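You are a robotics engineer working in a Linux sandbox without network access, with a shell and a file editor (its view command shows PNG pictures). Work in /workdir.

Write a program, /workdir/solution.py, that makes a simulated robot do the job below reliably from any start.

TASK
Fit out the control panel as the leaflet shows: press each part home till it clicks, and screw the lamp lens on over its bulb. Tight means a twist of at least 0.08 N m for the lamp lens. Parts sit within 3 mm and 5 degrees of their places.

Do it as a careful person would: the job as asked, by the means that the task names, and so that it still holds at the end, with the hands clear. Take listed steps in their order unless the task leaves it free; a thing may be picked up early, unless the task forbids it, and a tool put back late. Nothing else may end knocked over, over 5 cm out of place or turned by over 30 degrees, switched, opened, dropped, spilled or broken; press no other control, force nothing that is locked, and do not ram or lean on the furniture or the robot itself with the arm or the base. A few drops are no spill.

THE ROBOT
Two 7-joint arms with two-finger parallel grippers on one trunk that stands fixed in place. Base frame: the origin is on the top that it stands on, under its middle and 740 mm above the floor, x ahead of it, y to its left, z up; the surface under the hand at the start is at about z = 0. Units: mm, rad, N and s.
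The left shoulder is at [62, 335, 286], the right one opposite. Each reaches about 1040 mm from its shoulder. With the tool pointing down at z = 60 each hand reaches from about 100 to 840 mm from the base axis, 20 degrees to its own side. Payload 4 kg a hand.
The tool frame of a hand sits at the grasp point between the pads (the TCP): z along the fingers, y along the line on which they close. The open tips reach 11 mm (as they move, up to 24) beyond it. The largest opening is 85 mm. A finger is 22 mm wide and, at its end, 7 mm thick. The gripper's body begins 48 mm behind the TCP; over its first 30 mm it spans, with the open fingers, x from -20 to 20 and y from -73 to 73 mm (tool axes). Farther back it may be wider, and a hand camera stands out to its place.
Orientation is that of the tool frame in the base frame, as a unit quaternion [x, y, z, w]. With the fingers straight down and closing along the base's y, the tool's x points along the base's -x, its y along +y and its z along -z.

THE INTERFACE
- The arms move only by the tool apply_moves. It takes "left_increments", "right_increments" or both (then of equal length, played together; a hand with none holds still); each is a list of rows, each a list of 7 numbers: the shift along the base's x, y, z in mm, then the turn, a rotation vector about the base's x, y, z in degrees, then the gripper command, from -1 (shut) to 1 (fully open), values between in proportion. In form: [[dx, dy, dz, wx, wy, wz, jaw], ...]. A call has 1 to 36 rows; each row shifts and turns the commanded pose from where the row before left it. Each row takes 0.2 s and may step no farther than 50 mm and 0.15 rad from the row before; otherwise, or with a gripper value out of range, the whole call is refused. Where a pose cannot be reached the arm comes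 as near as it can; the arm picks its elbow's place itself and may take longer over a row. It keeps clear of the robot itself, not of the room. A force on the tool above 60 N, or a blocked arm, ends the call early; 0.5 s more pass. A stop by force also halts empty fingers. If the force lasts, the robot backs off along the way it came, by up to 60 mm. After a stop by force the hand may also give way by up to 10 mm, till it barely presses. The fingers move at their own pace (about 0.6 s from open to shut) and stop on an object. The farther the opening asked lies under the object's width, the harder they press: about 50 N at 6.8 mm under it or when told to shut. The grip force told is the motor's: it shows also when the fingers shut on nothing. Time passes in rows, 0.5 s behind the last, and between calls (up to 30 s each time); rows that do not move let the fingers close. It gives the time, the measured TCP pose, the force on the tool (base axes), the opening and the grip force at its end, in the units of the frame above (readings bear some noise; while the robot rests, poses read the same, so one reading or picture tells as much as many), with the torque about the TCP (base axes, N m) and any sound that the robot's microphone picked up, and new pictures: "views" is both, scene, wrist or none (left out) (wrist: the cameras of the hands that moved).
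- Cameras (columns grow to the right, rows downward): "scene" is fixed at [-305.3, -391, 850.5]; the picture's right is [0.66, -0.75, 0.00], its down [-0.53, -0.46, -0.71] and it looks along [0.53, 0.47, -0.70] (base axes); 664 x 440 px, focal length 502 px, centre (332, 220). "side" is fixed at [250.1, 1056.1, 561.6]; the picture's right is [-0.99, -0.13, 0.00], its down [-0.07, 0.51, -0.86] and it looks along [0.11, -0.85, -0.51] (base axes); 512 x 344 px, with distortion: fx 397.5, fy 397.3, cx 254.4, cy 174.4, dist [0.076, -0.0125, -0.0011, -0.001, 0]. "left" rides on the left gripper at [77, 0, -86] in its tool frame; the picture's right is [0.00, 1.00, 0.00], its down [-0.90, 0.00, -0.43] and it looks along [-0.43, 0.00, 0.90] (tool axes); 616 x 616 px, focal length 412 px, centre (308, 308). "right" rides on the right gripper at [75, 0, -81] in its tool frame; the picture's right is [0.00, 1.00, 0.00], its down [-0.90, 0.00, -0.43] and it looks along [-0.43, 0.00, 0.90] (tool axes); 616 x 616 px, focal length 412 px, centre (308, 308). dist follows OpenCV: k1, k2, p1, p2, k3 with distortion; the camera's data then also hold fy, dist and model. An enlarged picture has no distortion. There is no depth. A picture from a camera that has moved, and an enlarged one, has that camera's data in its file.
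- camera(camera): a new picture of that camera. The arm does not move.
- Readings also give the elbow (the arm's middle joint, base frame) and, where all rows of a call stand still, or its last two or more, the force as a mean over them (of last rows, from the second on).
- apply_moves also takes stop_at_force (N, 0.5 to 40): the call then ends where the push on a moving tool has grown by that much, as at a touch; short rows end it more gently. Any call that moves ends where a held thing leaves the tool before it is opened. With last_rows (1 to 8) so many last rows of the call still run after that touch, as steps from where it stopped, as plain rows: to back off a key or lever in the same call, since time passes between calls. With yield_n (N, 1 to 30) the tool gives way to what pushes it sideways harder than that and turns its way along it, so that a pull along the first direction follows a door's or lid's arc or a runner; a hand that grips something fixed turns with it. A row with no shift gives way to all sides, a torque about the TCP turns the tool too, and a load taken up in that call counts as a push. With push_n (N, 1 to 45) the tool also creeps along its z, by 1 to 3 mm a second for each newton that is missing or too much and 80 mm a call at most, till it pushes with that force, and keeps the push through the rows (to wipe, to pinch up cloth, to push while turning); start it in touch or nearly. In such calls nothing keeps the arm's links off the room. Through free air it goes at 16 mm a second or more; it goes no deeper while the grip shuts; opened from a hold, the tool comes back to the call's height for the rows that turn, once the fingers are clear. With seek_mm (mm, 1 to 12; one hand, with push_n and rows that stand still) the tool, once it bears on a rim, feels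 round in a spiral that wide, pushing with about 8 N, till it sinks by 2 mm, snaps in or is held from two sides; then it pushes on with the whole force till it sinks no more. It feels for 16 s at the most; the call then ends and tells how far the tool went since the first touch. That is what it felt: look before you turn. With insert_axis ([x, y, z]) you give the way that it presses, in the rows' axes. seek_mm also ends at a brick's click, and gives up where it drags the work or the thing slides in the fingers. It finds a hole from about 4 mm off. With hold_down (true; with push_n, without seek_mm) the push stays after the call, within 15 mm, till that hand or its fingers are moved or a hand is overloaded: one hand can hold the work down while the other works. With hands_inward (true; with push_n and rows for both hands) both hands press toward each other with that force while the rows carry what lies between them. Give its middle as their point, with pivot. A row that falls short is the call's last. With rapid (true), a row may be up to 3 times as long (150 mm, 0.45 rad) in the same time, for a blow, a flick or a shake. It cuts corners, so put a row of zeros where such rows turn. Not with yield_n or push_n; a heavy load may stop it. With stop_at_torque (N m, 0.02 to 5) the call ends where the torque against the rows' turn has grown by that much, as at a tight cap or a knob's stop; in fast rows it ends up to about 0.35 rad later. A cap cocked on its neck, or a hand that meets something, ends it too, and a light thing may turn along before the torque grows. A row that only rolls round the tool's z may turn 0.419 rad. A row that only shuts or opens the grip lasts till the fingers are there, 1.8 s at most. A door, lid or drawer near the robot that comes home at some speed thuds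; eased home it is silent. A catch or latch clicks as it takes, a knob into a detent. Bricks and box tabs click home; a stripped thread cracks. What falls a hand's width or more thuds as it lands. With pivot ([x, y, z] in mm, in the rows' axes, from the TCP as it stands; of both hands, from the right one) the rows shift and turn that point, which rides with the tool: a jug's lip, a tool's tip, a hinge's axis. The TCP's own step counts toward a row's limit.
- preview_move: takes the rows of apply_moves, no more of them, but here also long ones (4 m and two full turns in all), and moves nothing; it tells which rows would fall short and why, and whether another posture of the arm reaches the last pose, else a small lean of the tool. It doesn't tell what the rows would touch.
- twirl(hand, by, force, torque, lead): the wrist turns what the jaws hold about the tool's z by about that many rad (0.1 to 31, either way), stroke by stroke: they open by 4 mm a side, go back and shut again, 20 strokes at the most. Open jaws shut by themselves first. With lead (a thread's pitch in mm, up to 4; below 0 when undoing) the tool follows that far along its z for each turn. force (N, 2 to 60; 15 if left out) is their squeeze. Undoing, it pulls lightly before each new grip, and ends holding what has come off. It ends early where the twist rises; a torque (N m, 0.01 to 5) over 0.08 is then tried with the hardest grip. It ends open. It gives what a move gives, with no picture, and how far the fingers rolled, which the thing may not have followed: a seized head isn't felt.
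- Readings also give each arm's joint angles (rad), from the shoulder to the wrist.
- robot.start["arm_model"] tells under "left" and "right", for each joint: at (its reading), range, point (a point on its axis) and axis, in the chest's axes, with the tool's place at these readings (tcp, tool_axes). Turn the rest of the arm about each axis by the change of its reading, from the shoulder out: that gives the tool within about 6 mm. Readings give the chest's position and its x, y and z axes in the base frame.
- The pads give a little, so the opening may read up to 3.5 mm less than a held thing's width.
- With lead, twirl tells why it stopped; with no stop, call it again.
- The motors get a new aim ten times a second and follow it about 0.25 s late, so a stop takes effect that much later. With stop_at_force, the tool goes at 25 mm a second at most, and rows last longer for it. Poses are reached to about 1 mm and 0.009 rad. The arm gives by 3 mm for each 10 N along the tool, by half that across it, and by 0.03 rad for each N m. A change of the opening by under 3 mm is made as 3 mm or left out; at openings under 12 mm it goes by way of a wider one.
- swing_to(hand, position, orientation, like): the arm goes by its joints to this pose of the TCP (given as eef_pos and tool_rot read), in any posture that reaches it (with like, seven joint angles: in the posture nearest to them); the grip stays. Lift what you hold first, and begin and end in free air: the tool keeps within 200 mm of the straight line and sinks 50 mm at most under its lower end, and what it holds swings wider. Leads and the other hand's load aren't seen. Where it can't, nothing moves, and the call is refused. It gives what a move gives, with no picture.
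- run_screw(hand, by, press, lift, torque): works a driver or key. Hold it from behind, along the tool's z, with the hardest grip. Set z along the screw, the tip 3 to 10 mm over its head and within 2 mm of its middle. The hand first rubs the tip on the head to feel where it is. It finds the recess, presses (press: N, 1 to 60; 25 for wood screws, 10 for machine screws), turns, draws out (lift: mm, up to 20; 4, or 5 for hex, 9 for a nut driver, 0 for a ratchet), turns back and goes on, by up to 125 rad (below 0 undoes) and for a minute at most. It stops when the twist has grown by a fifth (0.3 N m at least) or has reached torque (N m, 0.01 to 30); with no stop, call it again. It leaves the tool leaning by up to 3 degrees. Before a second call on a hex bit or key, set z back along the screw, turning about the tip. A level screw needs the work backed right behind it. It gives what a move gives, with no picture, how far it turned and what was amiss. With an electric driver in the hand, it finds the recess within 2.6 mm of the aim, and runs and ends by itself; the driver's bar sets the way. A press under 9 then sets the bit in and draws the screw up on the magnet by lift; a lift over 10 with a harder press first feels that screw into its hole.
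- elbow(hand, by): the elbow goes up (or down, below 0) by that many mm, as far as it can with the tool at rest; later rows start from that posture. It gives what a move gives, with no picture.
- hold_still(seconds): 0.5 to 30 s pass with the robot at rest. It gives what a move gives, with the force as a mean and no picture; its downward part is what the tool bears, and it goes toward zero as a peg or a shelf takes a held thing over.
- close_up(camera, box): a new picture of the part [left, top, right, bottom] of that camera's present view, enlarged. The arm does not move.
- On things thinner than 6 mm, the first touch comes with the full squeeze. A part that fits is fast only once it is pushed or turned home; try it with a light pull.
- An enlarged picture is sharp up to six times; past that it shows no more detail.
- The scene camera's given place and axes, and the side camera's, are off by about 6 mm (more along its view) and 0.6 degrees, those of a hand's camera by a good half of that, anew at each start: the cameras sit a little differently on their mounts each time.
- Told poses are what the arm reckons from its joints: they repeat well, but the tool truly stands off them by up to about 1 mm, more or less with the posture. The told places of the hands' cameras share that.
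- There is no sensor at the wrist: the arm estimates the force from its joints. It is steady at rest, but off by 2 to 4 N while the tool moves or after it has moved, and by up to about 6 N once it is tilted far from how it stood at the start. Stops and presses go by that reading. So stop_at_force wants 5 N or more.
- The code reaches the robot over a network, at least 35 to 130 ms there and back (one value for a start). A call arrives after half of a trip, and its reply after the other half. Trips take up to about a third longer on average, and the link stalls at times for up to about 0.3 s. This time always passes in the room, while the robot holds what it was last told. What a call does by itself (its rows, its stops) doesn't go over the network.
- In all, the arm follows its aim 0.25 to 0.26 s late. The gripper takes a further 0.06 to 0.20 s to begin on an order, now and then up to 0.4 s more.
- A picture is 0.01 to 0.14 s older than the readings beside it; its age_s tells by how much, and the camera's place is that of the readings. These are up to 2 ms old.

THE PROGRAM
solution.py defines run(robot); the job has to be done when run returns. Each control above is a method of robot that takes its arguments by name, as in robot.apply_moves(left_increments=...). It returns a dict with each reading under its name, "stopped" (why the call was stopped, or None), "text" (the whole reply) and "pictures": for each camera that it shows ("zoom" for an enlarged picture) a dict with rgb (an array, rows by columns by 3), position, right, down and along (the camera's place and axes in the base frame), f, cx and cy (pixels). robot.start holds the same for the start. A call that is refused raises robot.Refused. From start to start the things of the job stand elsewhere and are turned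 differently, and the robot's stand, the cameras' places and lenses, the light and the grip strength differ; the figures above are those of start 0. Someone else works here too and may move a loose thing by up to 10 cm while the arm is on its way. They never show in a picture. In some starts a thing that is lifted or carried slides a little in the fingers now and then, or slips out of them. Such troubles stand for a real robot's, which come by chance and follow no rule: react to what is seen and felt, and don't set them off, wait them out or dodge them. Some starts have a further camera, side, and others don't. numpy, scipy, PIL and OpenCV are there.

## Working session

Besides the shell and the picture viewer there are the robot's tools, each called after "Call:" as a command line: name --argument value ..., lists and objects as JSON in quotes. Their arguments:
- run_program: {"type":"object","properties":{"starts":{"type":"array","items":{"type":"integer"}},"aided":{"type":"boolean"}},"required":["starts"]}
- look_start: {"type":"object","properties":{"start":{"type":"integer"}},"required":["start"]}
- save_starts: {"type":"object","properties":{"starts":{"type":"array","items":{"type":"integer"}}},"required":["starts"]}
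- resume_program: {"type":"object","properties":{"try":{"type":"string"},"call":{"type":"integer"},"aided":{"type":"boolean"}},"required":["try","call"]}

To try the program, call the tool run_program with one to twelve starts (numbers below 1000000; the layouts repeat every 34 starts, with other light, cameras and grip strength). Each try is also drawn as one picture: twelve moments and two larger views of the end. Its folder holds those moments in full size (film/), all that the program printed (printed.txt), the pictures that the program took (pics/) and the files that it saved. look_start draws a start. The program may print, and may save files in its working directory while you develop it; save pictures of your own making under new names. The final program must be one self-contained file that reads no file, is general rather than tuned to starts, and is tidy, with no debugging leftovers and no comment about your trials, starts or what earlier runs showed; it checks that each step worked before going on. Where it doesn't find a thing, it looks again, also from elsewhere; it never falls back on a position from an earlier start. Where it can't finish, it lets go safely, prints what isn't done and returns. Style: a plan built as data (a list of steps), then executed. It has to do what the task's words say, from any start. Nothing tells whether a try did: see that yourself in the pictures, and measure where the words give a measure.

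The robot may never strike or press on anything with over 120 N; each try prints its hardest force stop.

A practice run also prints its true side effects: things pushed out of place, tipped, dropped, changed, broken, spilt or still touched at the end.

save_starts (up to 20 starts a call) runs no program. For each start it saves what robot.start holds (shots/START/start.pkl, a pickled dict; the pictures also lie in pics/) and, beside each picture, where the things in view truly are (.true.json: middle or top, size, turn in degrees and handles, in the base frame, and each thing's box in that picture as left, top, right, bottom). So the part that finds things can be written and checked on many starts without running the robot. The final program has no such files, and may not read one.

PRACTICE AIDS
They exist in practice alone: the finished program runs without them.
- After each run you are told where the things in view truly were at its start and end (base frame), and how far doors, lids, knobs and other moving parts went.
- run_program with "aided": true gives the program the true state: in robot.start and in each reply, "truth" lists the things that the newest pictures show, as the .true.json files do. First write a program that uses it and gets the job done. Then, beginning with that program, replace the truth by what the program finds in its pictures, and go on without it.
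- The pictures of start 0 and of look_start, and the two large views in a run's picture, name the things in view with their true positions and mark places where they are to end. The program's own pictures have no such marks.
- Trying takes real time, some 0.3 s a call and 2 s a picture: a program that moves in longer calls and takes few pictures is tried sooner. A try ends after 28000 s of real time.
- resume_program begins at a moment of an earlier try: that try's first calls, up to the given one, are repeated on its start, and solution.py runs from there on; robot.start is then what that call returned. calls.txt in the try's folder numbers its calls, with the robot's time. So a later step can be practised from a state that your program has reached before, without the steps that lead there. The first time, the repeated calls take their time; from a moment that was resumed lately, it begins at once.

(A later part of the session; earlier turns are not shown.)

Call:
run_program --starts '[0,22,1,5]' --aided true

```text
start 0: the program ran to its end; ended at 1188 s after 634 calls; force stops 0; side effects: none; picture: runs/017_start0/film.png
truly, at the start (base frame, mm): porcelain fuse middle [413.0, 554.0, 12.0], turned 123.0 degrees; porcelain fuse middle [343.0, 365.0, 12.0], turned -103.0 degrees; porcelain fuse middle [103.0, 153.0, 12.0], turned -21.0 degrees; link plug middle [453.0, 594.0, 7.0], turned 174.0 degrees; link plug middle [216.0, 383.0, 7.0], turned -153.0 degrees; blue relay middle [169.0, 120.0, 11.0], turned -109.0 degrees; blue relay middle [163.0, -100.0, 11.0], turned 33.0 degrees; blue relay middle [140.0, 7.0, 11.0], turned -145.0 degrees; brake timer middle [461.0, 53.0, 29.0], turned -4.0 degrees; pilot bulb middle [317.0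, -9.0, 7.0], turned -18.0 degrees; lamp lens middle [494.0, 404.0, 15.0], turned -157.0 degrees; green button head middle [209.0, -39.0, 8.0], turned 46.0 degrees; black button head middle [111.0, -223.0, 8.0], turned -9.0 degrees; red button head middle [301.0, -313.0, 12.0], turned -109.0 degrees; fuse holder middle [285.0, 490.0, 9.0], turned -90.0 degrees; leaflet middle [581.0, 143.0, 133.0], turned -90.0 degrees
truly, at the end (base frame, mm): porcelain fuse middle [388.0, 253.0, 35.0], turned 90.0 degrees; porcelain fuse middle [388.0, 201.0, 35.0], turned 90.0 degrees; porcelain fuse middle [388.0, 305.0, 35.0], turned -90.0 degrees; link plug middle [388.0, 132.0, 31.0], turned 90.0 degrees; link plug middle [216.0, 383.0, 7.0], turned -153.0 degrees; blue relay middle [310.0, 249.0, 40.0], turned -90.0 degrees; blue relay middle [310.0, 193.0, 40.0], turned -90.0 degrees; blue relay middle [310.0, 305.0, 40.0], turned 90.0 degrees; brake timer middle [310.0, 96.0, 47.0], turned -90.0 degrees; pilot bulb middle [244.0, 302.0, 42.0], turned -150.0 degrees; lamp lens middle [244.0, 302.0, 46.0], turned 92.0 degrees; green button head middle [244.0, 222.0, 38.0], turned 47.0 degrees; black button head middle [244.0, 142.0, 38.0], turned -38.0 degrees; red button head middle [245.0, 61.0, 51.0], turned -148.0 degrees; fuse holder middle [285.0, 490.0, 9.0], turned -90.0 degrees; leaflet middle [569.0, -750.0, 133.0], turned -90.0 degrees
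Not done: press in link plug 2 of 2 (the right hand didn't get to [218. 375.  96.]: out of reach) | troubles 9 calls 629

start 22: the program ran to its end; ended at 1178 s after 636 calls; force stops 0; side effects: none; picture: runs/017_start22/film.png
truly, at the start (base frame, mm): porcelain fuse middle [372.0, 400.0, 15.0], turned 7.0 degrees; porcelain fuse middle [307.0, 274.0, 12.0], turned 96.0 degrees; porcelain fuse middle [344.0, 548.0, 12.0], turned 21.0 degrees; link plug middle [167.0, 261.0, 7.0], turned 97.0 degrees; link plug middle [157.0, 431.0, 7.0], turned 1.0 degrees; blue relay middle [446.0, -182.0, 11.0], turned 11.0 degrees; blue relay middle [144.0, -37.0, 11.0], turned -170.0 degrees; blue relay middle [413.0, -279.0, 11.0], turned -112.0 degrees; brake timer middle [346.0, -115.0, 22.0], turned -35.0 degrees; pilot bulb middle [142.0, -249.0, 7.0], turned -169.0 degrees; lamp lens middle [455.0, 475.0, 15.0], turned 72.0 degrees; green button head middle [246.0, -391.0, 8.0], turned -147.0 degrees; black button head middle [145.0, 26.0, 8.0], turned 11.0 degrees; red button head middle [527.0, -305.0, 12.0], turned -57.0 degrees; leaflet middle [612.0, 139.0, 133.0], turned -91.0 degrees; relay holder middle [330.0, -230.0, 9.0], turned -90.0 degrees
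truly, at the end (base frame, mm): porcelain fuse middle [388.0, 153.0, 35.0], turned 90.0 degrees; porcelain fuse middle [388.0, 205.0, 35.0], turned 90.0 degrees; porcelain fuse middle [388.0, 101.0, 35.0], turned 90.0 degrees; link plug middle [388.0, 32.0, 30.0], turned 90.0 degrees; link plug middle [388.0, -38.0, 30.0], turned -90.0 degrees; blue relay middle [310.0, 93.0, 40.0], turned -90.0 degrees; blue relay middle [310.0, 205.0, 40.0], turned -90.0 degrees; blue relay middle [310.0, 149.0, 40.0], turned -90.0 degrees; brake timer middle [310.0, -4.0, 47.0], turned -90.0 degrees; pilot bulb middle [244.0, 202.0, 42.0], turned -87.0 degrees; lamp lens middle [244.0, 202.0, 46.0], turned 94.0 degrees; green button head middle [244.0, 122.0, 38.0], turned -117.0 degrees; black button head middle [244.0, 42.0, 38.0], turned -19.0 degrees; red button head middle [244.0, -38.0, 42.0], turned 39.0 degrees; fuse holder middle [285.0, 390.0, 9.0], turned -90.0 degrees
The panel is fitted out. | troubles 2 calls 633

start 1: the program ran to its end; ended at 1404 s after 745 calls; force stops 0; side effects: none; picture: runs/017_start1/film.png
truly, at the start (base frame, mm): porcelain fuse middle [253.0, 339.0, 12.0], turned 40.0 degrees; porcelain fuse middle [108.0, -102.0, 12.0], turned -28.0 degrees; porcelain fuse middle [21.0, 128.0, 12.0], turned 167.0 degrees; link plug middle [133.0, 142.0, 7.0], turned 90.0 degrees; link plug middle [491.0, 202.0, 7.0], turned -111.0 degrees; blue relay middle [408.0, -521.0, 11.0], turned 70.0 degrees; blue relay middle [170.0, -157.0, 11.0], turned 84.0 degrees; blue relay middle [152.0, -492.0, 11.0], turned -12.0 degrees; brake timer middle [421.0, -358.0, 22.0], turned 73.0 degrees; pilot bulb middle [322.0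, -255.0, 15.0], turned 117.0 degrees; lamp lens middle [424.0, 167.0, 15.0], turned 41.0 degrees; green button head middle [457.0, -445.0, 8.0], turned 64.0 degrees; black button head middle [298.0, -315.0, 8.0], turned 143.0 degrees; red button head middle [285.0, -579.0, 12.0], turned -40.0 degrees; leaflet middle [574.0, -179.0, 133.0], turned -90.0 degrees; fuse holder middle [285.0, 190.0, 9.0], turned -90.0 degrees
truly, at the end (base frame, mm): porcelain fuse middle [388.0, 5.0, 35.0], turned 90.0 degrees; porcelain fuse middle [388.0, -47.0, 35.0], turned 90.0 degrees; porcelain fuse middle [388.0, -99.0, 35.0], turned 90.0 degrees; link plug middle [388.0, -238.0, 31.0], turned 90.0 degrees; link plug middle [388.0, -168.0, 31.0], turned 90.0 degrees; blue relay middle [310.0, -107.0, 40.0], turned 90.0 degrees; blue relay middle [310.0, -51.0, 40.0], turned 90.0 degrees; blue relay middle [310.0, 5.0, 40.0], turned -90.0 degrees; brake timer middle [310.0, -204.0, 47.0], turned -90.0 degrees; pilot bulb middle [322.0, -255.0, 15.0], turned 117.0 degrees; lamp lens middle [244.0, 2.0, 46.0], turned 96.0 degrees; green button head middle [244.0, -78.0, 38.0], turned 154.0 degrees; black button head middle [244.0, -158.0, 38.0], turned 142.0 degrees; red button head middle [244.0, -238.0, 42.0], turned -40.0 degrees; relay holder middle [330.0, -430.0, 9.0], turned -90.0 degrees; leaflet middle [579.0, 820.0, 133.0], turned -90.0 degrees
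Not done: press in bulb 1 of 1 (the fingers find no room at the bulb) | troubles 10 calls 738

start 5: the program ran to its end; ended at 1582 s after 791 calls; force stops 0; side effects: none; picture: runs/017_start5/film.png
truly, at the start (base frame, mm): porcelain fuse middle [350.0, 208.0, 12.0], turned -114.0 degrees; porcelain fuse middle [343.0, -31.0, 12.0], turned -110.0 degrees; porcelain fuse middle [67.0, -81.0, 12.0], turned -148.0 degrees; link plug middle [160.0, -134.0, 7.0], turned 28.0 degrees; link plug middle [471.0, 61.0, 7.0], turned -32.0 degrees; blue relay middle [207.0, -401.0, 17.0], turned -95.0 degrees; blue relay middle [303.0, -250.0, 19.0], turned 153.0 degrees; blue relay middle [169.0, -464.0, 11.0], turned -97.0 degrees; brake timer middle [293.0, -681.0, 22.0], turned 3.0 degrees; pilot bulb middle [500.0, -592.0, 7.0], turned -119.0 degrees; lamp lens middle [275.0, -35.0, 15.0], turned -154.0 degrees; green button head middle [148.0, -359.0, 8.0], turned 103.0 degrees; black button head middle [105.0, -619.0, 8.0], turned 22.0 degrees; red button head middle [47.0, -509.0, 12.0], turned 10.0 degrees; relay holder middle [330.0, -530.0, 9.0], turned -90.0 degrees; leaflet middle [598.0, -255.0, 133.0], turned -93.0 degrees
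truly, at the end (base frame, mm): porcelain fuse middle [388.0, -95.0, 35.0], turned 90.0 degrees; porcelain fuse middle [388.0, -147.0, 35.0], turned 90.0 degrees; porcelain fuse middle [388.0, -199.0, 35.0], turned 90.0 degrees; link plug middle [388.0, -268.0, 30.0], turned 90.0 degrees; link plug middle [388.0, -338.0, 31.0], turned 90.0 degrees; blue relay middle [310.0, -151.0, 40.0], turned -90.0 degrees; blue relay middle [310.0, -207.0, 40.0], turned 90.0 degrees; blue relay middle [310.0, -95.0, 40.0], turned 90.0 degrees; brake timer middle [310.0, -304.0, 47.0], turned -90.0 degrees; pilot bulb middle [500.0, -592.0, 7.0], turned -119.0 degrees; lamp lens middle [244.0, -98.0, 46.0], turned 153.0 degrees; green button head middle [244.0, -178.0, 38.0], turned 103.0 degrees; black button head middle [244.0, -258.0, 38.0], turned 143.0 degrees; red button head middle [244.0, -338.0, 42.0], turned -168.0 degrees; leaflet middle [579.0, 720.0, 133.0], turned -90.0 degrees; bright roller middle [240.0, 755.0, 15.0], turned -90.0 degrees
Not done: press in bulb 1 of 1 (the fingers find no room at the bulb) | troubles 11 calls 785
```

```bash
cd /workdir && for s in 0 22 1 5; do echo "--- $s"; grep -n '!!!' runs/017_start$s/log.txt | cut -c1-170 | uniq -f1 -c ; done; sed -n '/===== press in red/,$p' runs/017_start0/log.txt | cut -c1-220
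```

```text
--- 0
      8 103:!!! press in link plug 2 of 2: the right hand didn't get to [218. 375.  96.]: out of reach
      1 648:!!! press in red button 1 of 1: the red button won't click home
      1 699:!!! Not done: press in link plug 2 of 2 (the right hand didn't get to [218. 375.  96.]: out of reach)
--- 22
      1 66:!!! press in link plug 1 of 2: the left hand closed to 0 mm, not on the link plug as planned
      1 118:!!! press in link plug 2 of 2: the link plug isn't where it was
      1 701:!!! The panel is fitted out.
--- 1
      2 140:!!! press in link plug 1 of 2: the fingers find no room at the bulb
      8 557:!!! press in bulb 1 of 1: the fingers find no room at the bulb
      1 758:!!! Not done: press in bulb 1 of 1 (the fingers find no room at the bulb)
--- 5
      1 136:!!! press in link plug 2 of 2: the left hand closed to 0 mm, not on the link plug as planned
      1 145:!!! press in link plug 2 of 2: the link plug isn't where it was
      2 499:!!! press in bulb 1 of 1: the fingers find no room at the bulb
      1 540:!!! press in bulb 1 of 1: the right hand closed to 0 mm, not on the bulb as planned
      1 554:!!! press in bulb 1 of 1: the bulb isn't where it was
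      4 585:!!! press in bulb 1 of 1: the fingers find no room at the bulb
      1 783:!!! press in red button 1 of 1: the red button doesn't sit in its seat
      1 839:!!! Not done: press in bulb 1 of 1 (the fingers find no room at the bulb)
===== press in red button 1 of 1 cpu 65 call 526
 > pick_up red button [ 302. -313.   14.] None
  [527 1016s] apply right d[0. 0. 0.] n1 jaw58  -> [ 329.3 -561.4  340.8] F[ 1.  0. -1.] w58.0/0  
  [528 1019s] apply right d[  -9.4  248.6 -241.8] n9 jaw58  -> [ 319.9 -312.6   98.5] F[ 1. -1. -0.] w58.0/0  
  view 64 right [ 302. -313.   14.]
  inspect red button v[64] trust 1.50 share 0.97 moved [-1.1 -0.5  1.3] turned 177.6 TRUTH off [-0.2 -0.8  2.8] tilt 179/0 
  [531 1024s] apply right d[26.4  7.9 -6.7] n3 jaw58  -> [ 347.1 -305.2   92.6] F[ 1. -0.  0.] w58.0/0  
  [532 1025s] apply right d[0. 0. 0.] n1 jaw56  -> [ 347.  -305.2   92.3] F[ 1. -0.  0.] w55.3/0  
  [533 1029s] apply right d[-38.5  -7.1 -65.5] n16 jaw56 {'stop_at_force': 9} -> [ 308.1 -311.7   26.5] F[2. 1. 0.] w55.3/0  
  [534 1031s] apply right d[0. 0. 0.] n1 jaw0  -> [ 308.5 -311.4   26.8] F[2. 0. 0.] w39.6/50  
  grasp red button right w40 merit 0.52 fits False slant 31 None
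  [535 1032s] apply right d[ 7.5  1.5 12.9] n3 jaw0 {'stop_at_force': 25} -> [ 315.9 -310.2   39.5] F[ 1.  1. -2.] w39.6/49  
  [536 1033s] apply right d[30.5  6.2 52.4] n2 jaw0  -> [ 346.4 -303.7   92.2] F[ 0. -1. -3.] w39.6/50  
 > pass_over red button [ 339. -305.   80.] right
  [537 1042s] swing right   -> [ 213.2 -388.2  250.1] F[ 2.  1. -2.] w39.6/50  
  [538 1044s] swing right   -> [ 329.5 -300.   149.9] F[ 2.  1. -1.] w39.6/49  
  [539 1046s] apply left d[0. 0. 0.] n1 jaw70  -> [248.8 141.5 126.9] F[0. 2. 0.] w70.4/0  
  [540 1052s] swing left   -> [ 329.5 -211.2  164.1] F[-4.  3.  1.] w70.4/0  
  view 65 right [ 329. -286.  145.]
  view 66 left [ 329. -286.  145.]
  inspect_held red button v[65, 66] trust 0.89 share 0.64 moved [-0.3 -0.6 -0.3] turned 1.1 TRUTH off [ 0.1 -3.1 -1.1] tilt 75/105 
  [545 1056s] apply left d[0. 0. 0.] n1 jaw49  -> [ 329.5 -211.2  164.1] F[-4.  3.  1.] w48.4/0  
  [546 1057s] apply left d[  0.8 -15.3  -3.1] n1 jaw49  -> [ 330.7 -227.1  161.1] F[-3.  3.  2.] w48.4/0  
  [547 1059s] apply left d[ -1.3 -42.9 -11.6] n9 jaw49 {'stop_at_force': 9} -> [ 329.2 -270.5  149.7] F[-2.  2.  1.] w48.4/0  
  [548 1061s] apply left d[0. 0. 0.] n1 jaw0  -> [ 329.5 -269.6  149.4] F[-1.  2.  1.] w39.6/49  
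  grasp red button left w40 merit 0.52 fits True slant 75 None
  [549 1062s] apply right d[0. 0. 0.] n1 jaw49  -> [ 329.8 -300.1  150. ] F[ 2.  1. -1.] w48.8/0  
  [550 1063s] apply right d[ -0.  -14.5   4. ] n3 jaw49 {'stop_at_force': 25} -> [ 329.8 -314.9  153.6] F[ 1.  3. -1.] w48.8/0  
  [551 1064s] apply right d[ -0.2 -52.6  15.1] n2 jaw49  -> [ 329.2 -367.5  169. ] F[ 2.  2. -2.] w48.8/0  
  [552 1072s] swing left   -> [ 160.8 -192.1  250.3] F[-2. -0. -1.] w39.6/50  
  [553 1075s] swing left   -> [244.6  61.2 128.3] F[-0.  1.  2.] w39.6/50  
  [554 1076s] apply left d[  0.   -0.  -48.1] n2 jaw0  -> [245.   60.8  80. ] F[ 0. -1.  1.] w39.6/50  
  view 67 left [245.  61.  46.]
  inspect_held red button v[67] trust 1.06 share 0.78 moved [-0.5 -0.2 -1. ] turned 0.6 TRUTH off [ 0.3 -0.3 -4.3] tilt 1/179 
  aim red button shift [-0.6  0.6 -0.7] tool [244.7  61.9  60.2] slant 1
  [557 1078s] apply left d[-0.1  0.9 -7.2] n1 jaw0  -> [245.3  62.1  72.2] F[-1.  0.  2.] w39.6/50  
  [558 1080s] apply left d[ -0.6  -0.2 -15. ] n8 jaw0 {'stop_at_force': 10} -> [244.3  62.   66.3] F[0. 1. 2.] w39.6/50 stopped in row 7 (left hand): TOUCH; the commanded pose now li 
  [559 1082s] apply left d[0. 0. 0.] n8 jaw0 {'push_n': 20} -> [244.6  61.9  66.3] F[-1.  2. 18.] w39.6/50  
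  [560 1085s] apply left d[0. 0. 0.] n8 jaw0 {'push_n': 32} -> [245.2  61.7  66. ] F[-3.  3. 32.] w39.6/50  
  [561 1087s] apply left d[0. 0. 0.] n8 jaw0 {'push_n': 45} -> [245.7  61.4  65.8] F[-4.  5. 45.] w39.6/50  
  [562 1089s] apply left d[0. 0. 0.] n8 jaw0 {'push_n': 6} -> [245.4  61.6  65.8] F[1. 2. 6.] w39.6/49  
  view 68 left [245.  62.  38.]
  inspect_held red button v[68] trust 1.05 share 0.77 moved [-0.3 -0.2  0.2] turned 0.3 TRUTH off [ 0.5 -0.8 -4. ] tilt 0/179 
  aim red button shift [-0.1  0.7 -0.3] tool [244.7  62.8  59.7] slant 0
  [565 1092s] apply left d[0. 0. 0.] n1 jaw50  -> [245.4  61.7  65.7] F[-0.  1.  1.] w50.0/0  
  [566 1093s] apply left d[ 0.  0. 15.] n3 jaw50 {'stop_at_force': 25} -> [244.1  61.8  79.6] F[-0.  1. -0.] w50.0/0  
  [567 1094s] apply left d[ 1.3 -0.1 48.6] n2 jaw50  -> [245.7  62.7 128.2] F[-2.  1. -1.] w50.0/0  
  [568 1095s] apply left d[0. 0. 0.] n1 jaw58  -> [245.8  62.7 127.9] F[-2.  1. -0.] w58.0/0  
  view 69 left [244.  62.  41.]
  sits red button v[69] trust 1.02 share 0.56 moved [-0.1  0.   4.3] turned 0.2 TRUTH off [ -0.    0.4 -10.1] tilt 0/180 4.7
 > tamp red button [244.  62.  41.] None
  [571 1098s] apply left d[-1.9 -0.1 17.5] n1 jaw58  -> [243.6  62.6 145.2] F[0. 1. 0.] w58.0/0  
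  [572 1099s] apply left d[0. 0. 0.] n1 jaw0  -> [243.7  62.6 145.1] F[0. 1. 1.] w0.0/40  
  [573 1100s] apply left d[  0.2  -0.1 -51.7] n2 jaw0  -> [243.9  61.8  93.9] F[-1.  0.  2.] w0.0/40  
  [574 1102s] apply left d[  0.    0.7 -19.8] n10 jaw0 {'stop_at_force': 10} -> [244.3  61.9  87.1] F[-1.  1.  3.] w0.0/40 stopped in row 7 (left hand): TOUCH; the commanded pose now li 
  [575 1104s] apply left d[0. 0. 0.] n8 jaw0 {'push_n': 20} -> [244.3  62.   87.1] F[-2.  3. 20.] w0.0/40  
  [576 1106s] apply left d[0. 0. 0.] n8 jaw0 {'push_n': 32} -> [244.6  61.8  87. ] F[-3.  3. 30.] w0.0/40  
  [577 1109s] apply left d[0. 0. 0.] n8 jaw0 {'push_n': 45} -> [244.8  61.4  87. ] F[-5.  4. 44.] w0.0/40  
  [578 1111s] apply left d[0. 0. 0.] n8 jaw0 {'push_n': 6} -> [244.5  61.7  87.1] F[0. 0. 5.] w0.0/40  
  [579 1113s] apply left d[  0.   0. -16.] n8 jaw0  -> [245.1  61.3  87. ] F[-6.  5. 49.] w0.0/40  
  [580 1114s] apply left d[ 0.  0. 15.] n3 jaw0 {'stop_at_force': 25} -> [244.8  61.5  87.1] F[ 1. -0. 11.] w0.0/40  
  [581 1115s] apply left d[ 0.3 -0.2 58.3] n2 jaw0  -> [244.2  61.9 143.4] F[ 0.  2. -1.] w0.0/40  
  [582 1117s] apply left d[0. 0. 0.] n1 jaw58  -> [244.4  62.  143.1] F[ 0.  2. -0.] w58.0/0  
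  view 70 left [244.  62.  41.]
  sits red button v[70] trust 0.70 share 0.26 moved [-0.   0.4  1.5] turned 0.1 TRUTH off [ -1.    1.4 -10.1] tilt 0/180 1.8
!!! press in red button 1 of 1: the red button won't click home
 > pick_up red button [244.  62.  41.] None
  [586 1124s] apply left d[ -0.5   0.6 -13. ] n1 jaw58  -> [243.9  62.6 129.9] F[-0.  1.  2.] w58.0/0  
  view 71 left [244.  62.  41.]
  inspect red button v[71] trust 1.36 share 0.89 moved [ 2.1 -2.   6.7] turned 0.5 TRUTH off [ 1.  -0.6 -3.4] tilt 0/180 
  [589 1127s] apply left d[ 2.2 -2.1  0.7] n1 jaw58  -> [245.7  60.2 130.2] F[-1.  1.  1.] w58.0/0  
  [590 1128s] apply left d[0. 0. 0.] n1 jaw56  -> [245.9  60.3 131.1] F[-2.  1.  1.] w54.7/0  
  [591 1131s] apply left d[  0.1   0.1 -70.3] n15 jaw56 {'stop_at_force': 9} -> [245.5  61.1  59.9] F[2. 1. 3.] w54.7/0  
  [592 1132s] apply left d[0. 0. 0.] n1 jaw0  -> [245.8  60.6  60.3] F[ 1. -0.  2.] w39.2/50  
  grasp red button left w40 merit 0.52 fits True slant 0 None
  [593 1134s] apply left d[ 0.  0. 15.] n3 jaw0 {'stop_at_force': 25} -> [246.2  60.6  75.4] F[-0.  2. -1.] w39.2/50  
  [594 1135s] apply left d[-0.4  0.  55.4] n2 jaw0  -> [245.5  60.6 130.7] F[0. 1. 0.] w39.2/50  
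  [595 1136s] apply left d[-1.   0.6 -7.8] n1 jaw0  -> [245.1  61.1 123.4] F[-2.  1.  2.] w39.2/50  
  [596 1137s] apply left d[ -0.6   0.1 -48.5] n2 jaw0  -> [244.   60.7  73.6] F[-2.  1.  2.] w39.2/50  
  view 72 left [244.  61.  45.]
  inspect_held red button v[72] trust 0.99 share 0.71 moved [-0.6 -0.3 -0.6] turned 0.8 TRUTH off [ 0.7 -0.5 -4.1] tilt 1/179 
  aim red button shift [-0.2  0.7 -0.5] tool [245.2  62.2  54.7] slant 1
  [599 1139s] apply left d[ 1.1  1.4 -7.2] n1 jaw0  -> [244.8  62.3  66.7] F[-1.  1.  0.] w39.2/50  
  [600 1141s] apply left d[  0.4  -0.1 -15. ] n8 jaw0 {'stop_at_force': 10} -> [245.8  62.3  60.3] F[-1.  1.  2.] w39.2/50 stopped in row 7 (left hand): TOUCH; the commanded pose now li 
  [601 1143s] apply left d[0. 0. 0.] n8 jaw0 {'push_n': 20} -> [245.9  62.1  60.3] F[-2.  2. 21.] w39.2/50  
  [602 1145s] apply left d[0. 0. 0.] n8 jaw0 {'push_n': 32} -> [246.1  61.8  60.3] F[-3.  4. 32.] w39.2/50  
  [603 1148s] apply left d[0. 0. 0.] n8 jaw0 {'push_n': 45} -> [246.3  61.6  60.2] F[-5.  6. 46.] w39.2/50  
  [604 1150s] apply left d[0. 0. 0.] n8 jaw0 {'push_n': 6} -> [246.2  61.9  60.2] F[ 0. -1.  6.] w39.2/50  
  view 73 left [245.  62.  38.]
  inspect_held red button v[73] trust 1.02 share 0.71 moved [-0.3 -0.1  0.1] turned 0.1 TRUTH off [ 0.3 -0.4 -4. ] tilt 0/179 
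  aim red button shift [-0.3  0.9  0.1] tool [245.2  63.1  54.6] slant 1
  [607 1152s] apply left d[0. 0. 0.] n1 jaw50  -> [244.8  62.8  59. ] F[-0.  0.  2.] w49.7/0  
  [608 1154s] apply left d[ 0.  0. 15.] n3 jaw50 {'stop_at_force': 25} -> [245.2  62.7  73.7] F[-1.  0.  0.] w49.7/0  
  [609 1155s] apply left d[-0.4  0.1 49.2] n2 jaw50  -> [244.2  61.9 122.9] F[-1.  0.  1.] w49.7/0  
  [610 1156s] apply left d[0. 0. 0.] n1 jaw58  -> [244.4  61.9 122.6] F[-1.  1.  1.] w57.6/0  
  view 74 left [244.  63.  41.]
  sits red button v[74] trust 1.17 share 0.74 moved [-0.2 -0.3  4.3] turned 0.5 TRUTH off [ 0.3  0.8 -9.6] tilt 0/180 4.7
 > tamp red button [244.  63.  41.] None
  [613 1158s] apply left d[-0.1  0.8 23.3] n1 jaw58  -> [244.5  63.6 146.4] F[-1.  1.  0.] w57.6/0  
  [614 1159s] apply left d[0. 0. 0.] n1 jaw0  -> [244.6  63.6 146. ] F[-0.  1. -0.] w0.0/37  
  [615 1160s] apply left d[ -0.3  -0.8 -52.1] n2 jaw0  -> [244.4  62.   93.5] F[-1.  1.  2.] w0.0/37  
  [616 1162s] apply left d[ -0.1   0.8 -18.9] n10 jaw0 {'stop_at_force': 10} -> [244.6  63.4  87. ] F[-1.  1.  2.] w0.0/40 stopped in row 7 (left hand): TOUCH; the commanded pose now li 
  [617 1165s] apply left d[0. 0. 0.] n8 jaw0 {'push_n': 20} -> [244.8  63.1  87. ] F[-4.  4. 18.] w0.0/40  
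  [618 1167s] apply left d[0. 0. 0.] n8 jaw0 {'push_n': 32} -> [245.2  62.6  86.9] F[-5.  5. 32.] w0.0/40  
  [619 1169s] apply left d[0. 0. 0.] n8 jaw0 {'push_n': 45} -> [245.5  62.2  86.9] F[-6.  7. 46.] w0.0/40  
  [620 1171s] apply left d[0. 0. 0.] n8 jaw0 {'push_n': 6} -> [244.6  62.5  87.1] F[0. 1. 6.] w0.0/40  
  [621 1174s] apply left d[  0.   0. -16.] n8 jaw0  -> [245.2  62.1  87. ] F[-6.  6. 50.] w0.0/40  
  [622 1175s] apply left d[ 0.  0. 15.] n3 jaw0 {'stop_at_force': 25} -> [245.   62.   87.1] F[0. 1. 9.] w0.0/40  
  [623 1176s] apply left d[ 0.2  0.1 58.8] n2 jaw0  -> [244.6  62.6 143.1] F[0. 2. 0.] w0.0/37  
  [624 1177s] apply left d[0. 0. 0.] n1 jaw58  -> [244.8  62.7 143. ] F[-0.  1.  0.] w58.0/0  
  view 75 left [244.  63.  41.]
  sits red button v[75] trust 0.68 share 0.26 moved [ 0.   0.5 -1.5] turned 0.1 TRUTH off [-0.7  1.8 -9.6] tilt 0/180 -1.2
===== take the hands clear cpu 76 call 626
  [627 1183s] apply left d[ 85.3 497.3 197. ] n14 jaw58  -> [330.8 558.8 340.3] F[-2.  1.  1.] w58.0/0  
  [628 1185s] swing right   -> [ 129.4 -500.9  250.3] F[ 2.  0. -2.] w48.8/0  
  [629 1188s] swing right   -> [ 330.  -559.4  340.3] F[-0.  0. -2.] w48.8/0  
!!! Not done: press in link plug 2 of 2 (the right hand didn't get to [218. 375.  96.]: out of reach)
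```

```bash
cd /workdir && sed -n '/===== press in link plug 2/,/===== press in fuse 1/p' runs/017_start0/log.txt | cut -c1-330 | head -30
```

```text
===== press in link plug 2 of 2 cpu 34 call 108
 > pick_up link plug [215. 385.   7.] None
  [109 213s] apply right d[0. 0. 0.] n1 jaw58  -> [387.6 131.2 121.2] F[ 1. -1. -0.] w57.6/0  
  [110 218s] apply right d[-169.7  244.1  -25.1] n21 jaw58  -> [221.1 368.4  95.9] F[ 1. -1.  0.] w57.6/0  [('right hand out of reach, approached as far as the arm can', 'row 21 (row 21: the arm would meet the other arm; short by 7.0 mm and 0.07 rad)')]
  [111 219s] apply right d[-3.2  6.9  0.2] n1 jaw58  -> [221.2 368.3  96.1] F[ 1. -1.  0.] w57.6/0  [('right hand out of reach, approached as far as the arm can', 'row 1 (row 1: the arm would meet the other arm; short by 8.0 mm and 0.07 rad)')]
!!! press in link plug 2 of 2: the right hand didn't get to [218. 375.  96.]: out of reach
 > pick_up link plug [215. 385.   7.] None
  [113 222s] apply right d[-3.3  7.   0.1] n1 jaw58  -> [221.2 368.3  96. ] F[ 1. -1.  0.] w57.6/0  [('right hand out of reach, approached as far as the arm can', 'row 1 (row 1: the arm would meet the other arm; short by 8.0 mm and 0.07 rad)')]
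  [114 223s] apply right d[-3.3  7.   0.1] n1 jaw58  -> [221.2 368.3  96. ] F[ 1. -1.  0.] w57.6/0  [('right hand out of reach, approached as far as the arm can', 'row 1 (row 1: the arm would meet the other arm; short by 8.0 mm and 0.07 rad)')]
!!! press in link plug 2 of 2: the right hand didn't get to [218. 375.  96.]: out of reach
 > pick_up link plug [215. 385.   7.] None
  [116 227s] apply right d[-3.3  7.   0.1] n1 jaw58  -> [221.2 368.3  96. ] F[ 1. -1.  0.] w57.6/0  [('right hand out of reach, approached as far as the arm can', 'row 1 (row 1: the arm would meet the other arm; short by 8.0 mm and 0.07 rad)')]
  [117 228s] apply right d[-3.3  7.   0.1] n1 jaw58  -> [221.2 368.3  96. ] F[ 1. -1.  0.] w57.6/0  [('right hand out of reach, approached as far as the arm can', 'row 1 (row 1: the arm would meet the other arm; short by 8.0 mm and 0.07 rad)')]
!!! press in link plug 2 of 2: the right hand didn't get to [218. 375.  96.]: out of reach
 > pick_up link plug [215. 385.   7.] None
  [119 231s] apply right d[-3.3  7.   0.1] n1 jaw58  -> [221.2 368.3  96. ] F[ 1. -1.  0.] w57.6/0  [('right hand out of reach, approached as far as the arm can', 'row 1 (row 1: the arm would meet the other arm; short by 8.0 mm and 0.07 rad)')]
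  [120 232s] apply right d[-3.3  7.   0.1] n1 jaw58  -> [221.2 368.3  96. ] F[ 1. -1.  0.] w57.6/0  [('right hand out of reach, approached as far as the arm can', 'row 1 (row 1: the arm would meet the other arm; short by 8.0 mm and 0.07 rad)')]
!!! press in link plug 2 of 2: the right hand didn't get to [218. 375.  96.]: out of reach
 > pick_up link plug [215. 385.   7.] None
  [122 236s] apply right d[-3.3  7.   0.1] n1 jaw58  -> [221.2 368.3  96. ] F[ 1. -1.  0.] w57.6/0  [('right hand out of reach, approached as far as the arm can', 'row 1 (row 1: the arm would meet the other arm; short by 8.0 mm and 0.07 rad)')]
  [123 236s] apply right d[-3.3  7.   0.1] n1 jaw58  -> [221.2 368.3  96. ] F[ 1. -1.  0.] w57.6/0  [('right hand out of reach, approached as far as the arm can', 'row 1 (row 1: the arm would meet the other arm; short by 8.0 mm and 0.07 rad)')]
!!! press in link plug 2 of 2: the right hand didn't get to [218. 375.  96.]: out of reach
 > pick_up link plug [215. 385.   7.] None
  [125 240s] apply right d[-3.3  7.   0.1] n1 jaw58  -> [221.2 368.2  96. ] F[ 1. -1.  0.] w57.6/0  [('right hand out of reach, approached as far as the arm can', 'row 1 (row 1: the arm would meet the other arm; short by 8.0 mm and 0.07 rad)')]
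  [126 241s] apply right d[-3.3  7.1  0.1] n1 jaw58  -> [221.2 368.3  96. ] F[ 1. -1.  0.] w57.6/0  [('right hand out of reach, approached as far as the arm can', 'row 1 (row 1: the arm would meet the other arm; short by 8.0 mm and 0.07 rad)')]
!!! press in link plug 2 of 2: the right hand didn't get to [218. 375.  96.]: out of reach
 > pick_up link plug [215. 385.   7.] None
  [128 244s] apply right d[-3.3  7.   0.1] n1 jaw58  -> [221.2 368.3  96. ] F[ 1. -1.  0.] w57.6/0  [('right hand out of reach, approached as far as the arm can', 'row 1 (row 1: the arm would meet the other arm; short by 8.0 mm and 0.07 rad)')]
  [129 245s] apply right d[-3.3  7.   0.1] n1 jaw58  -> [221.2 368.3  96. ] F[ 1. -1.  0.] w57.6/0  [('right hand out of reach, approached as far as the arm can', 'row 1 (row 1: the arm would meet the other arm; short by 8.0 mm and 0.07 rad)')]
!!! press in link plug 2 of 2: the right hand didn't get to [218. 375.  96.]: out of reach
```

```bash
cd /workdir && sed -n '/^def part_solids/,/^def /p' src/40_models.py; grep -n "upright" src/*.py; sed -n '/^class Model/,/^def /p' src/40_models.py | head -60; cat ov.py; python3 ov.py 017_start0 64 65 66 67 69 71
```

```text
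def part_solids():
    """The parts as they stand when fitted, with the origin in the middle of the face that they sit on."""
    button = [(13.5, 0), (13.5, 14.8), (12, 16.2)]
    return {
        "link plug": [box("green", 0, 0, 0, (14, 38, 19), 0.8)] + [pin(x, y, 1.2, 8.8) for x, y in PLUG_HOLES]
        + [disc("metal", x, y, 19, 2.4, 0.4) for x, y in PLUG_HOLES],
        "fuse": [box("porcelain", 0, 0, 0, (54, 24, 11), 2), box("porcelain", 0, 0, 11, (44, 18, 17), 3),
                 box("maroon", 0, 0, 28, (18, 7, 0.2))] + [box("brass", x, 0, -10.5, (9, 2.7, 10.5)) for x in (-17, 17)],
        "timer": [box("beige", 0, 0, 0, (44, 44, 45.5), 1.5), box("dial", 0, 0, 45.5, (40, 40, 0.1)),
                  disc("dark", 2.3, 0, 45.5, 10.6, 4), box("maroon", -22, 0, 30, (0.2, 36, 12))]
        + [pin(x, y, 1.7, 9.3) for x, y in TIMER_HOLES],
        "relay": [box("blue", 0, 0, 5, (28, 22, 31), 1.3), box("dark", 0, 0, 0, (28, 22, 5)),
                  box("orange", 0, 0, 36, (12, 8, 0.1))]
        + [pin(x, y, 1.5, 8.2) for x, y in RELAY_HOLES],
        "bulb": [lathe("white", 0, 0, [(7, 0), (7, 10.8), (5.5, 14), (3, 15.4)], rims=(0,)),
                 lathe("metal", 0, 0, [(3, -9), (4.5, -7), (4.5, 0)])],
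        "lens": [lathe("orange", 0, 0, [(14.5, 0), (14.5, 27.8), (13, 31.8), (7, 34.7), (1, 35.2)], rims=(0,))],
        "green button": [lathe("green", 0, 0, button, rims=(1,))],
        "black button": [lathe("dark", 0, 0, button, rims=(1,))],
        "red button": [lathe("red", 0, 0, [(12, 0), (20, 9.3), (20, 17), (17, 21), (10, 23), (1, 24)])],
    }


def holder_solids(depth):
src/40_models.py:102:    def __init__(self, solids, count=0, upright=False):
src/40_models.py:103:        self.solids, self.upright = solids, upright
src/50_vision.py:173:    return colours + edges - area * (0.1 * sunk + 0.15 * model.upright * np.minimum(4 * (1 - poses[:, 2, 2]), 1))
src/80_work.py:57:        if part.model.upright and T[2, 2] > 0.985:
src/80_work.py:237:        upright = pose(frame(-Z, tool[:3, 1]), np.r_[home[:2, 3], tool[2, 3]])
src/80_work.py:238:        if alike(tool, upright, 2, 3):
src/80_work.py:243:            rig.glide(hand, upright)
class Model:
    """A rigid thing made of solids, with points on its faces and edges by which a pose is judged."""

    DIRECTIONS = sphere_points(150).astype(np.float32)

    def __init__(self, solids, count=0, upright=False):
        self.solids, self.upright = solids, upright
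        self.corners = np.vstack([s.corners for s in solids])
        self.low, self.high = self.corners.min(0), self.corners.max(0)
        body = np.vstack([s.corners for s in solids if s.material == solids[0].material])
        self.middle, self.size = (body.min(0) + body.max(0)) / 2, np.ptp(body, axis=0)
        self.radius = np.linalg.norm(self.corners - self.middle, axis=1).max()
        self.blocks = np.array([s.block for s in solids if (s.high - s.low).min() > 0.5])
        if count:
            self.spread(count)

    def spread(self, count):
        rng, total, samples = np.random.default_rng(1), sum(s.hull.area for s in self.solids), []
        for k, solid in enumerate(self.solids):
            number = max(8, round(count * solid.hull.area / total))
            points, normals = solid.surface(number, rng)
            bare = ~np.any([s.contains(points + 0.02 * normals) for s in self.solids], axis=0)
            area = solid.hull.area / number * (2.5 if solid.hull.area < 0.08 * total and count < 500 else 1)
            samples += [(*p, *n, area, k) for p, n in zip(points[bare], normals[bare])]
        samples = np.array(samples, np.float32)
        self.points, self.normals, self.areas, owners = samples[:, :3], samples[:, 3:6], samples[:, 6], samples[:, 7]
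        self.materials = np.array([MATERIALS.index(self.solids[int(k)].material) for k in owners], np.int32)
        eyes = self.middle + 8 * self.radius * self.DIRECTIONS
        self.shown = np.tile(self.areas, (len(eyes), 1))
        for k, solid in enumerate(self.solids):
            for shown, eye in zip(self.shown, eyes):
                shown[(owners != k) & (solid.entry(eye, self.points - eye, 0.01) < 1)] = 0
        edges = zip(*(contour(self.solids, eye, self.middle - eye, count // 2) for eye in eyes))
        self.edges, self.tangents, self.lengths = (np.array(e, np.float32) for e in edges)


LEAFLET_TOP = np.array([148.0, 0.0, 265.0])
RELAY_HOLES = list(itertools.product((-8, 8), (-5.5, 5.5)))
TIMER_HOLES = [(-10, -11), (-10, 11), (12, 0)]
PLUG_HOLES = [(0, -12), (0, 0), (0, 12)]
SEATS = {
    "link plug": [(68, -48, 24), (68, -118, 24)],
    "fuse": [(68, 125, 26), (68, 73, 26), (68, 21, 26)],
    "timer": [(-10, -84, 26)],
    "relay": [(-10, 125, 26), (-10, 69, 26), (-10, 13, 26)],
    "bulb": [(-76, 122, 38.8)],
    "lens": [(-76, 122, 28)],
    "green button": [(-76, 42, 30)],
    "black button": [(-76, -38, 30)],
    "red button": [(-76, -118, 30)],
}


def panel_solids():
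import cv2,numpy as np,sys,os,pickle
run=sys.argv[1];ims=[]
for n in map(int,sys.argv[2:]):
    f=f'/workdir/runs/{run}/o{n:03d}.jpg'
    im=cv2.imread(f) if os.path.exists(f) else cv2.imdecode(pickle.load(open(f'/workdir/runs/{run}/v{n:03d}.pkl','rb'))['rgb'],1)[...,::-1]
    im=cv2.resize(im,(400,400),interpolation=cv2.INTER_AREA);cv2.putText(im,str(n),(5,20),0,.6,(0,255,255),2);ims.append(im)
c=min(4,len(ims))
while len(ims)%c: ims.append(0*ims[0])
cv2.imwrite('/workdir/pics/a.png',np.vstack([np.hstack(ims[k:k+c]) for k in range(0,len(ims),c)]))
```

View /workdir/pics/a.png

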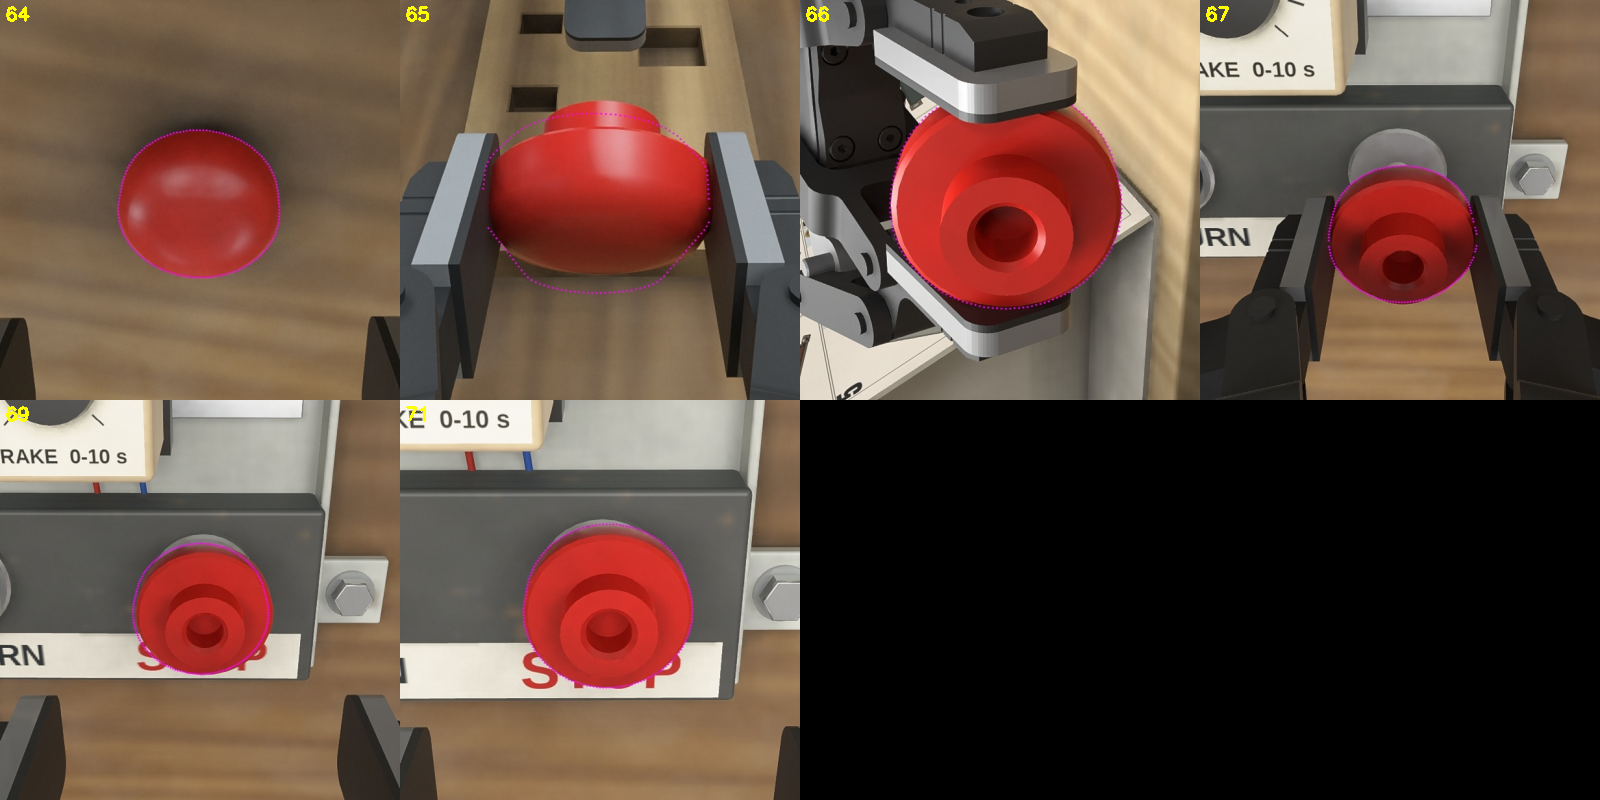

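```bash
cd /workdir && cat devlib.py lib.py | cut -c1-220; sed -n 1,98p src/40_models.py; sed -n '/^class Solid/,$p' src/10_geometry.py
```

```text
exec(open('/workdir/lib.py').read())
def restore_state(B,st):
    B.panel=Thing('panel',B.panel_model,st['panel']) if st['panel'] is not None else None;B.mounts=dict(st['mounts']);B.casts=dict(st['casts']);B.parts=[]
    B.furniture=[Thing(k,Model(so,500),t) for (k,t),so in zip(st['furniture'],(leaflet_solids(),holder_solids(140),holder_solids(124)))]
    for k,T,seat,hand,grip in st['parts']:
        p=Thing(k,B.models[k],T);p.seat,p.hand,p.grip=seat,hand,grip;B.parts.append(p)
def load_view(run,n):
    d=pickle.load(open(f'/workdir/runs/{run}/v{n:03d}.pkl','rb'));T=d['told']
    v=View(dict(rgb=cv2.imdecode(d['rgb'],1),right=T[:3,0],down=T[:3,1],along=T[:3,2],position=T[:3,3],f=d['f'],cx=d['centre'][0]+.5,cy=d['centre'][1]+.5),d['hand'],d['distance'])
    v.robot=screens(d['robot']);v.d=d;v.number=n;return v
import glob,pickle,time,sys
for _f in sorted(glob.glob('/workdir/src/*.py')): exec(compile(open(_f).read(),_f,'exec'))
np.set_printoptions(legacy="1.25",precision=2,suppress=True,linewidth=200)
def overlay(view,items,scale=1,crop=None,size=None):
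    im=cv2.resize(view.sharp.rgb,None,fx=scale,fy=scale,interpolation=cv2.INTER_CUBIC)
    for model,T in items:
        p,_=outline(model,T,view);uv=(view.sharp.project(apply(T,p))[0]+.5)*scale-.5
        for q in uv: cv2.circle(im,(int(q[0]*8),int(q[1]*8)),6,(255,0,255),-1,cv2.LINE_AA,3)
    if crop is not None:
        uv,d=view.sharp.project(np.array(crop[0]));r=crop[1]*view.sharp.f/d*scale;c=(uv+.5)*scale
        im=cv2.resize(cv2.getRectSubPix(im,(int(2*r),int(2*r)),tuple(map(float,c))),(size,size),interpolation=cv2.INTER_AREA)
    elif size: im=cv2.resize(im,(size,size),interpolation=cv2.INTER_AREA)
    return im
def sheet(ims,cols,name='a'):
    ims=list(ims)
    while len(ims)%cols: ims.append(0*ims[0])
    cv2.imwrite(f'/workdir/pics/{name}.png',np.vstack([np.hstack(ims[k:k+cols]) for k in range(0,len(ims),cols)])[...,::-1])
class Solid:
    """A convex piece of one material. A crease is two ends and the two faces' normals."""

    def __init__(self, corners, material, creases=(), rounding=0.0, crisp=True):
        self.corners, self.material, self.crisp = np.asarray(corners, float), material, crisp
        self.creases = np.array(creases, float).reshape(-1, 4, 3)
        self.low, self.high = self.corners.min(0), self.corners.max(0)
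        self.block = block((self.low + self.high) / 2, self.high - self.low, rounding)
        self.hull = ConvexHull(self.corners)
        facings = np.unique(self.hull.equations[:, :3].round(6) + 0.0, axis=0)
        self.facings = facings if len(facings) < 36 else FACINGS
        self.reach = (self.corners @ self.facings.T).max(0)

    def entry(self, eye, rays, shrink=0.0):
        """How far along each ray the solid begins; infinite where the ray misses it."""
        rate = rays @ self.facings.T
        rate[np.abs(rate) < 1e-9] = 1e-9
        t = (self.reach - shrink - self.facings @ eye) / rate
        near = np.where(rate < 0, t, -np.inf).max(1)
        far = np.where(rate > 0, t, np.inf).min(1)
        return np.where((near < far) & (near > 0), near, np.inf)

    def contains(self, points, margin=0.0):
        return (points @ self.hull.equations[:, :3].T + self.hull.equations[:, 3] < margin).all(1)

    def surface(self, count, rng):
        """Evenly spread points on the solid, and its normals there."""
        corners = self.corners[self.hull.simplices]
        area = np.linalg.norm(np.cross(corners[:, 1] - corners[:, 0], corners[:, 2] - corners[:, 0]), axis=1)
        faces = rng.choice(len(area), 3 * count + 40, p=area / area.sum())
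        pool = (corners[faces] * rng.dirichlet(np.ones(3), len(faces))[..., None]).sum(1)
        spaced = pool + 0.3 * math.sqrt(self.hull.area / count) * self.hull.equations[faces, :3]
        chosen, distance = [], np.full(len(pool), np.inf)
        for _ in range(count):
            chosen.append(distance.argmax())
            distance = np.minimum(distance, ((spaced - spaced[chosen[-1]]) ** 2).sum(1))
        return pool[chosen], self.hull.equations[faces[chosen], :3]


def box(material, x, y, z, size, rounding=0.0, crisp=True):
    """A box with its underside's middle at x, y, z."""
    half = np.array(size, float) / 2
    middle = np.array([x, y, z + half[2]])
    octant = unit([[1, 0, 0], [0, 1, 0], [0, 0, 1], [2, 1, 0], [1, 2, 0], [0, 2, 1], [0, 1, 2],
                   [1, 0, 2], [2, 0, 1], [1, 1, 1]]) if rounding else np.zeros((1, 3))
    corners = (CORNERS[:, None] * (half - rounding + rounding * octant)).reshape(-1, 3)
    creases = []
    for (a, b, c), s, t in itertools.product(((X, Y, Z), (Y, Z, X), (Z, X, Y)), (-1, 1), (-1, 1)):
        edge = middle + (s * a + t * b) * (half - 0.29 * rounding)
        creases.append([edge - c * (half - rounding), edge + c * (half - rounding), s * a, t * b])
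    return Solid(middle + corners, material, creases if min(size) > 1.2 and rounding < 2.1 else (), rounding, crisp)


def lathe(material, x, y, profile, rims=(), sides=32):
    """A round solid from (radius, z) pairs; rims are the profile's points that show as creases."""
    a = np.arange(sides) * 2 * math.pi / sides
    out = np.column_stack([np.cos(a), np.sin(a), 0 * a])
    rings = [out * r + [x, y, z] for r, z in profile]
    creases = []
    for k in rims:
        face = -Z if k == 0 else Z
        creases += [[rings[k][i - 1], rings[k][i], unit(out[i - 1] + out[i]), face] for i in range(sides)]
    rounding = 0.4 * min(2 * max(r for r, _ in profile), profile[-1][1] - profile[0][1])
    return Solid(np.vstack(rings), material, creases, rounding)


def disc(material, x, y, z, radius, height):
    return lathe(material, x, y, [(radius, z), (radius, z + height)], rims=(0, 1) if height > 1.2 else ())


def pin(x, y, radius, length):
    return lathe("metal", x, y, [(0.3 * radius, -length), (radius, 1.4 * radius - length), (radius, 0)], sides=12)


def contour(solids, eye, ahead, count=0, spacing=0.0):
    """Points on the edges that show from the eye, by count or spacing; the edges' directions; the length per point."""
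    axes, segments, owners = frame(ahead, [0.48, 0.6, 0.64]), [], []
    for k, solid in enumerate(solids):
        local = (solid.corners - eye) @ axes
        ring = solid.corners[cv2.convexHull((1e3 * local[:, :2] / local[:, 2:]).astype(np.float32), returnPoints=False)[:, 0]]
        facing = (unit(eye - solid.creases[:, :1]) * solid.creases[:, 2:]).sum(2).min(1) > 0.15
        segments += [np.stack([ring, np.roll(ring, -1, 0)], 1), solid.creases[facing, :2]]
        owners += [k if solid.crisp else -1] * (len(ring) + facing.sum())
    starts, ends = np.vstack(segments).swapaxes(0, 1)
    length = np.linalg.norm(np.cross(ends - starts, unit(starts - eye)), axis=1) * (np.array(owners) >= 0) + 1e-9
    run = np.r_[0, np.cumsum(length)]
    count = count or int(run[-1] / spacing) + 1
    places = (np.arange(count) + 0.5) * run[-1] / count
    i = np.searchsorted(run, places) - 1
    points = starts[i] + ((places - run[i]) / length[i])[:, None] * (ends - starts)[i]
    owners, shown, near = np.array(owners)[i], np.ones(count, bool), 1 - 0.4 / np.linalg.norm(points - eye, axis=1)
    for k, solid in enumerate(solids):
        shown &= (owners == k) | (solid.entry(eye, points - eye, 0.02) > near)
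    return points, unit(ends - starts)[i], shown * run[-1] / count


class Model:
    """A rigid thing made of solids, with points on its faces and edges by which a pose is judged."""
```

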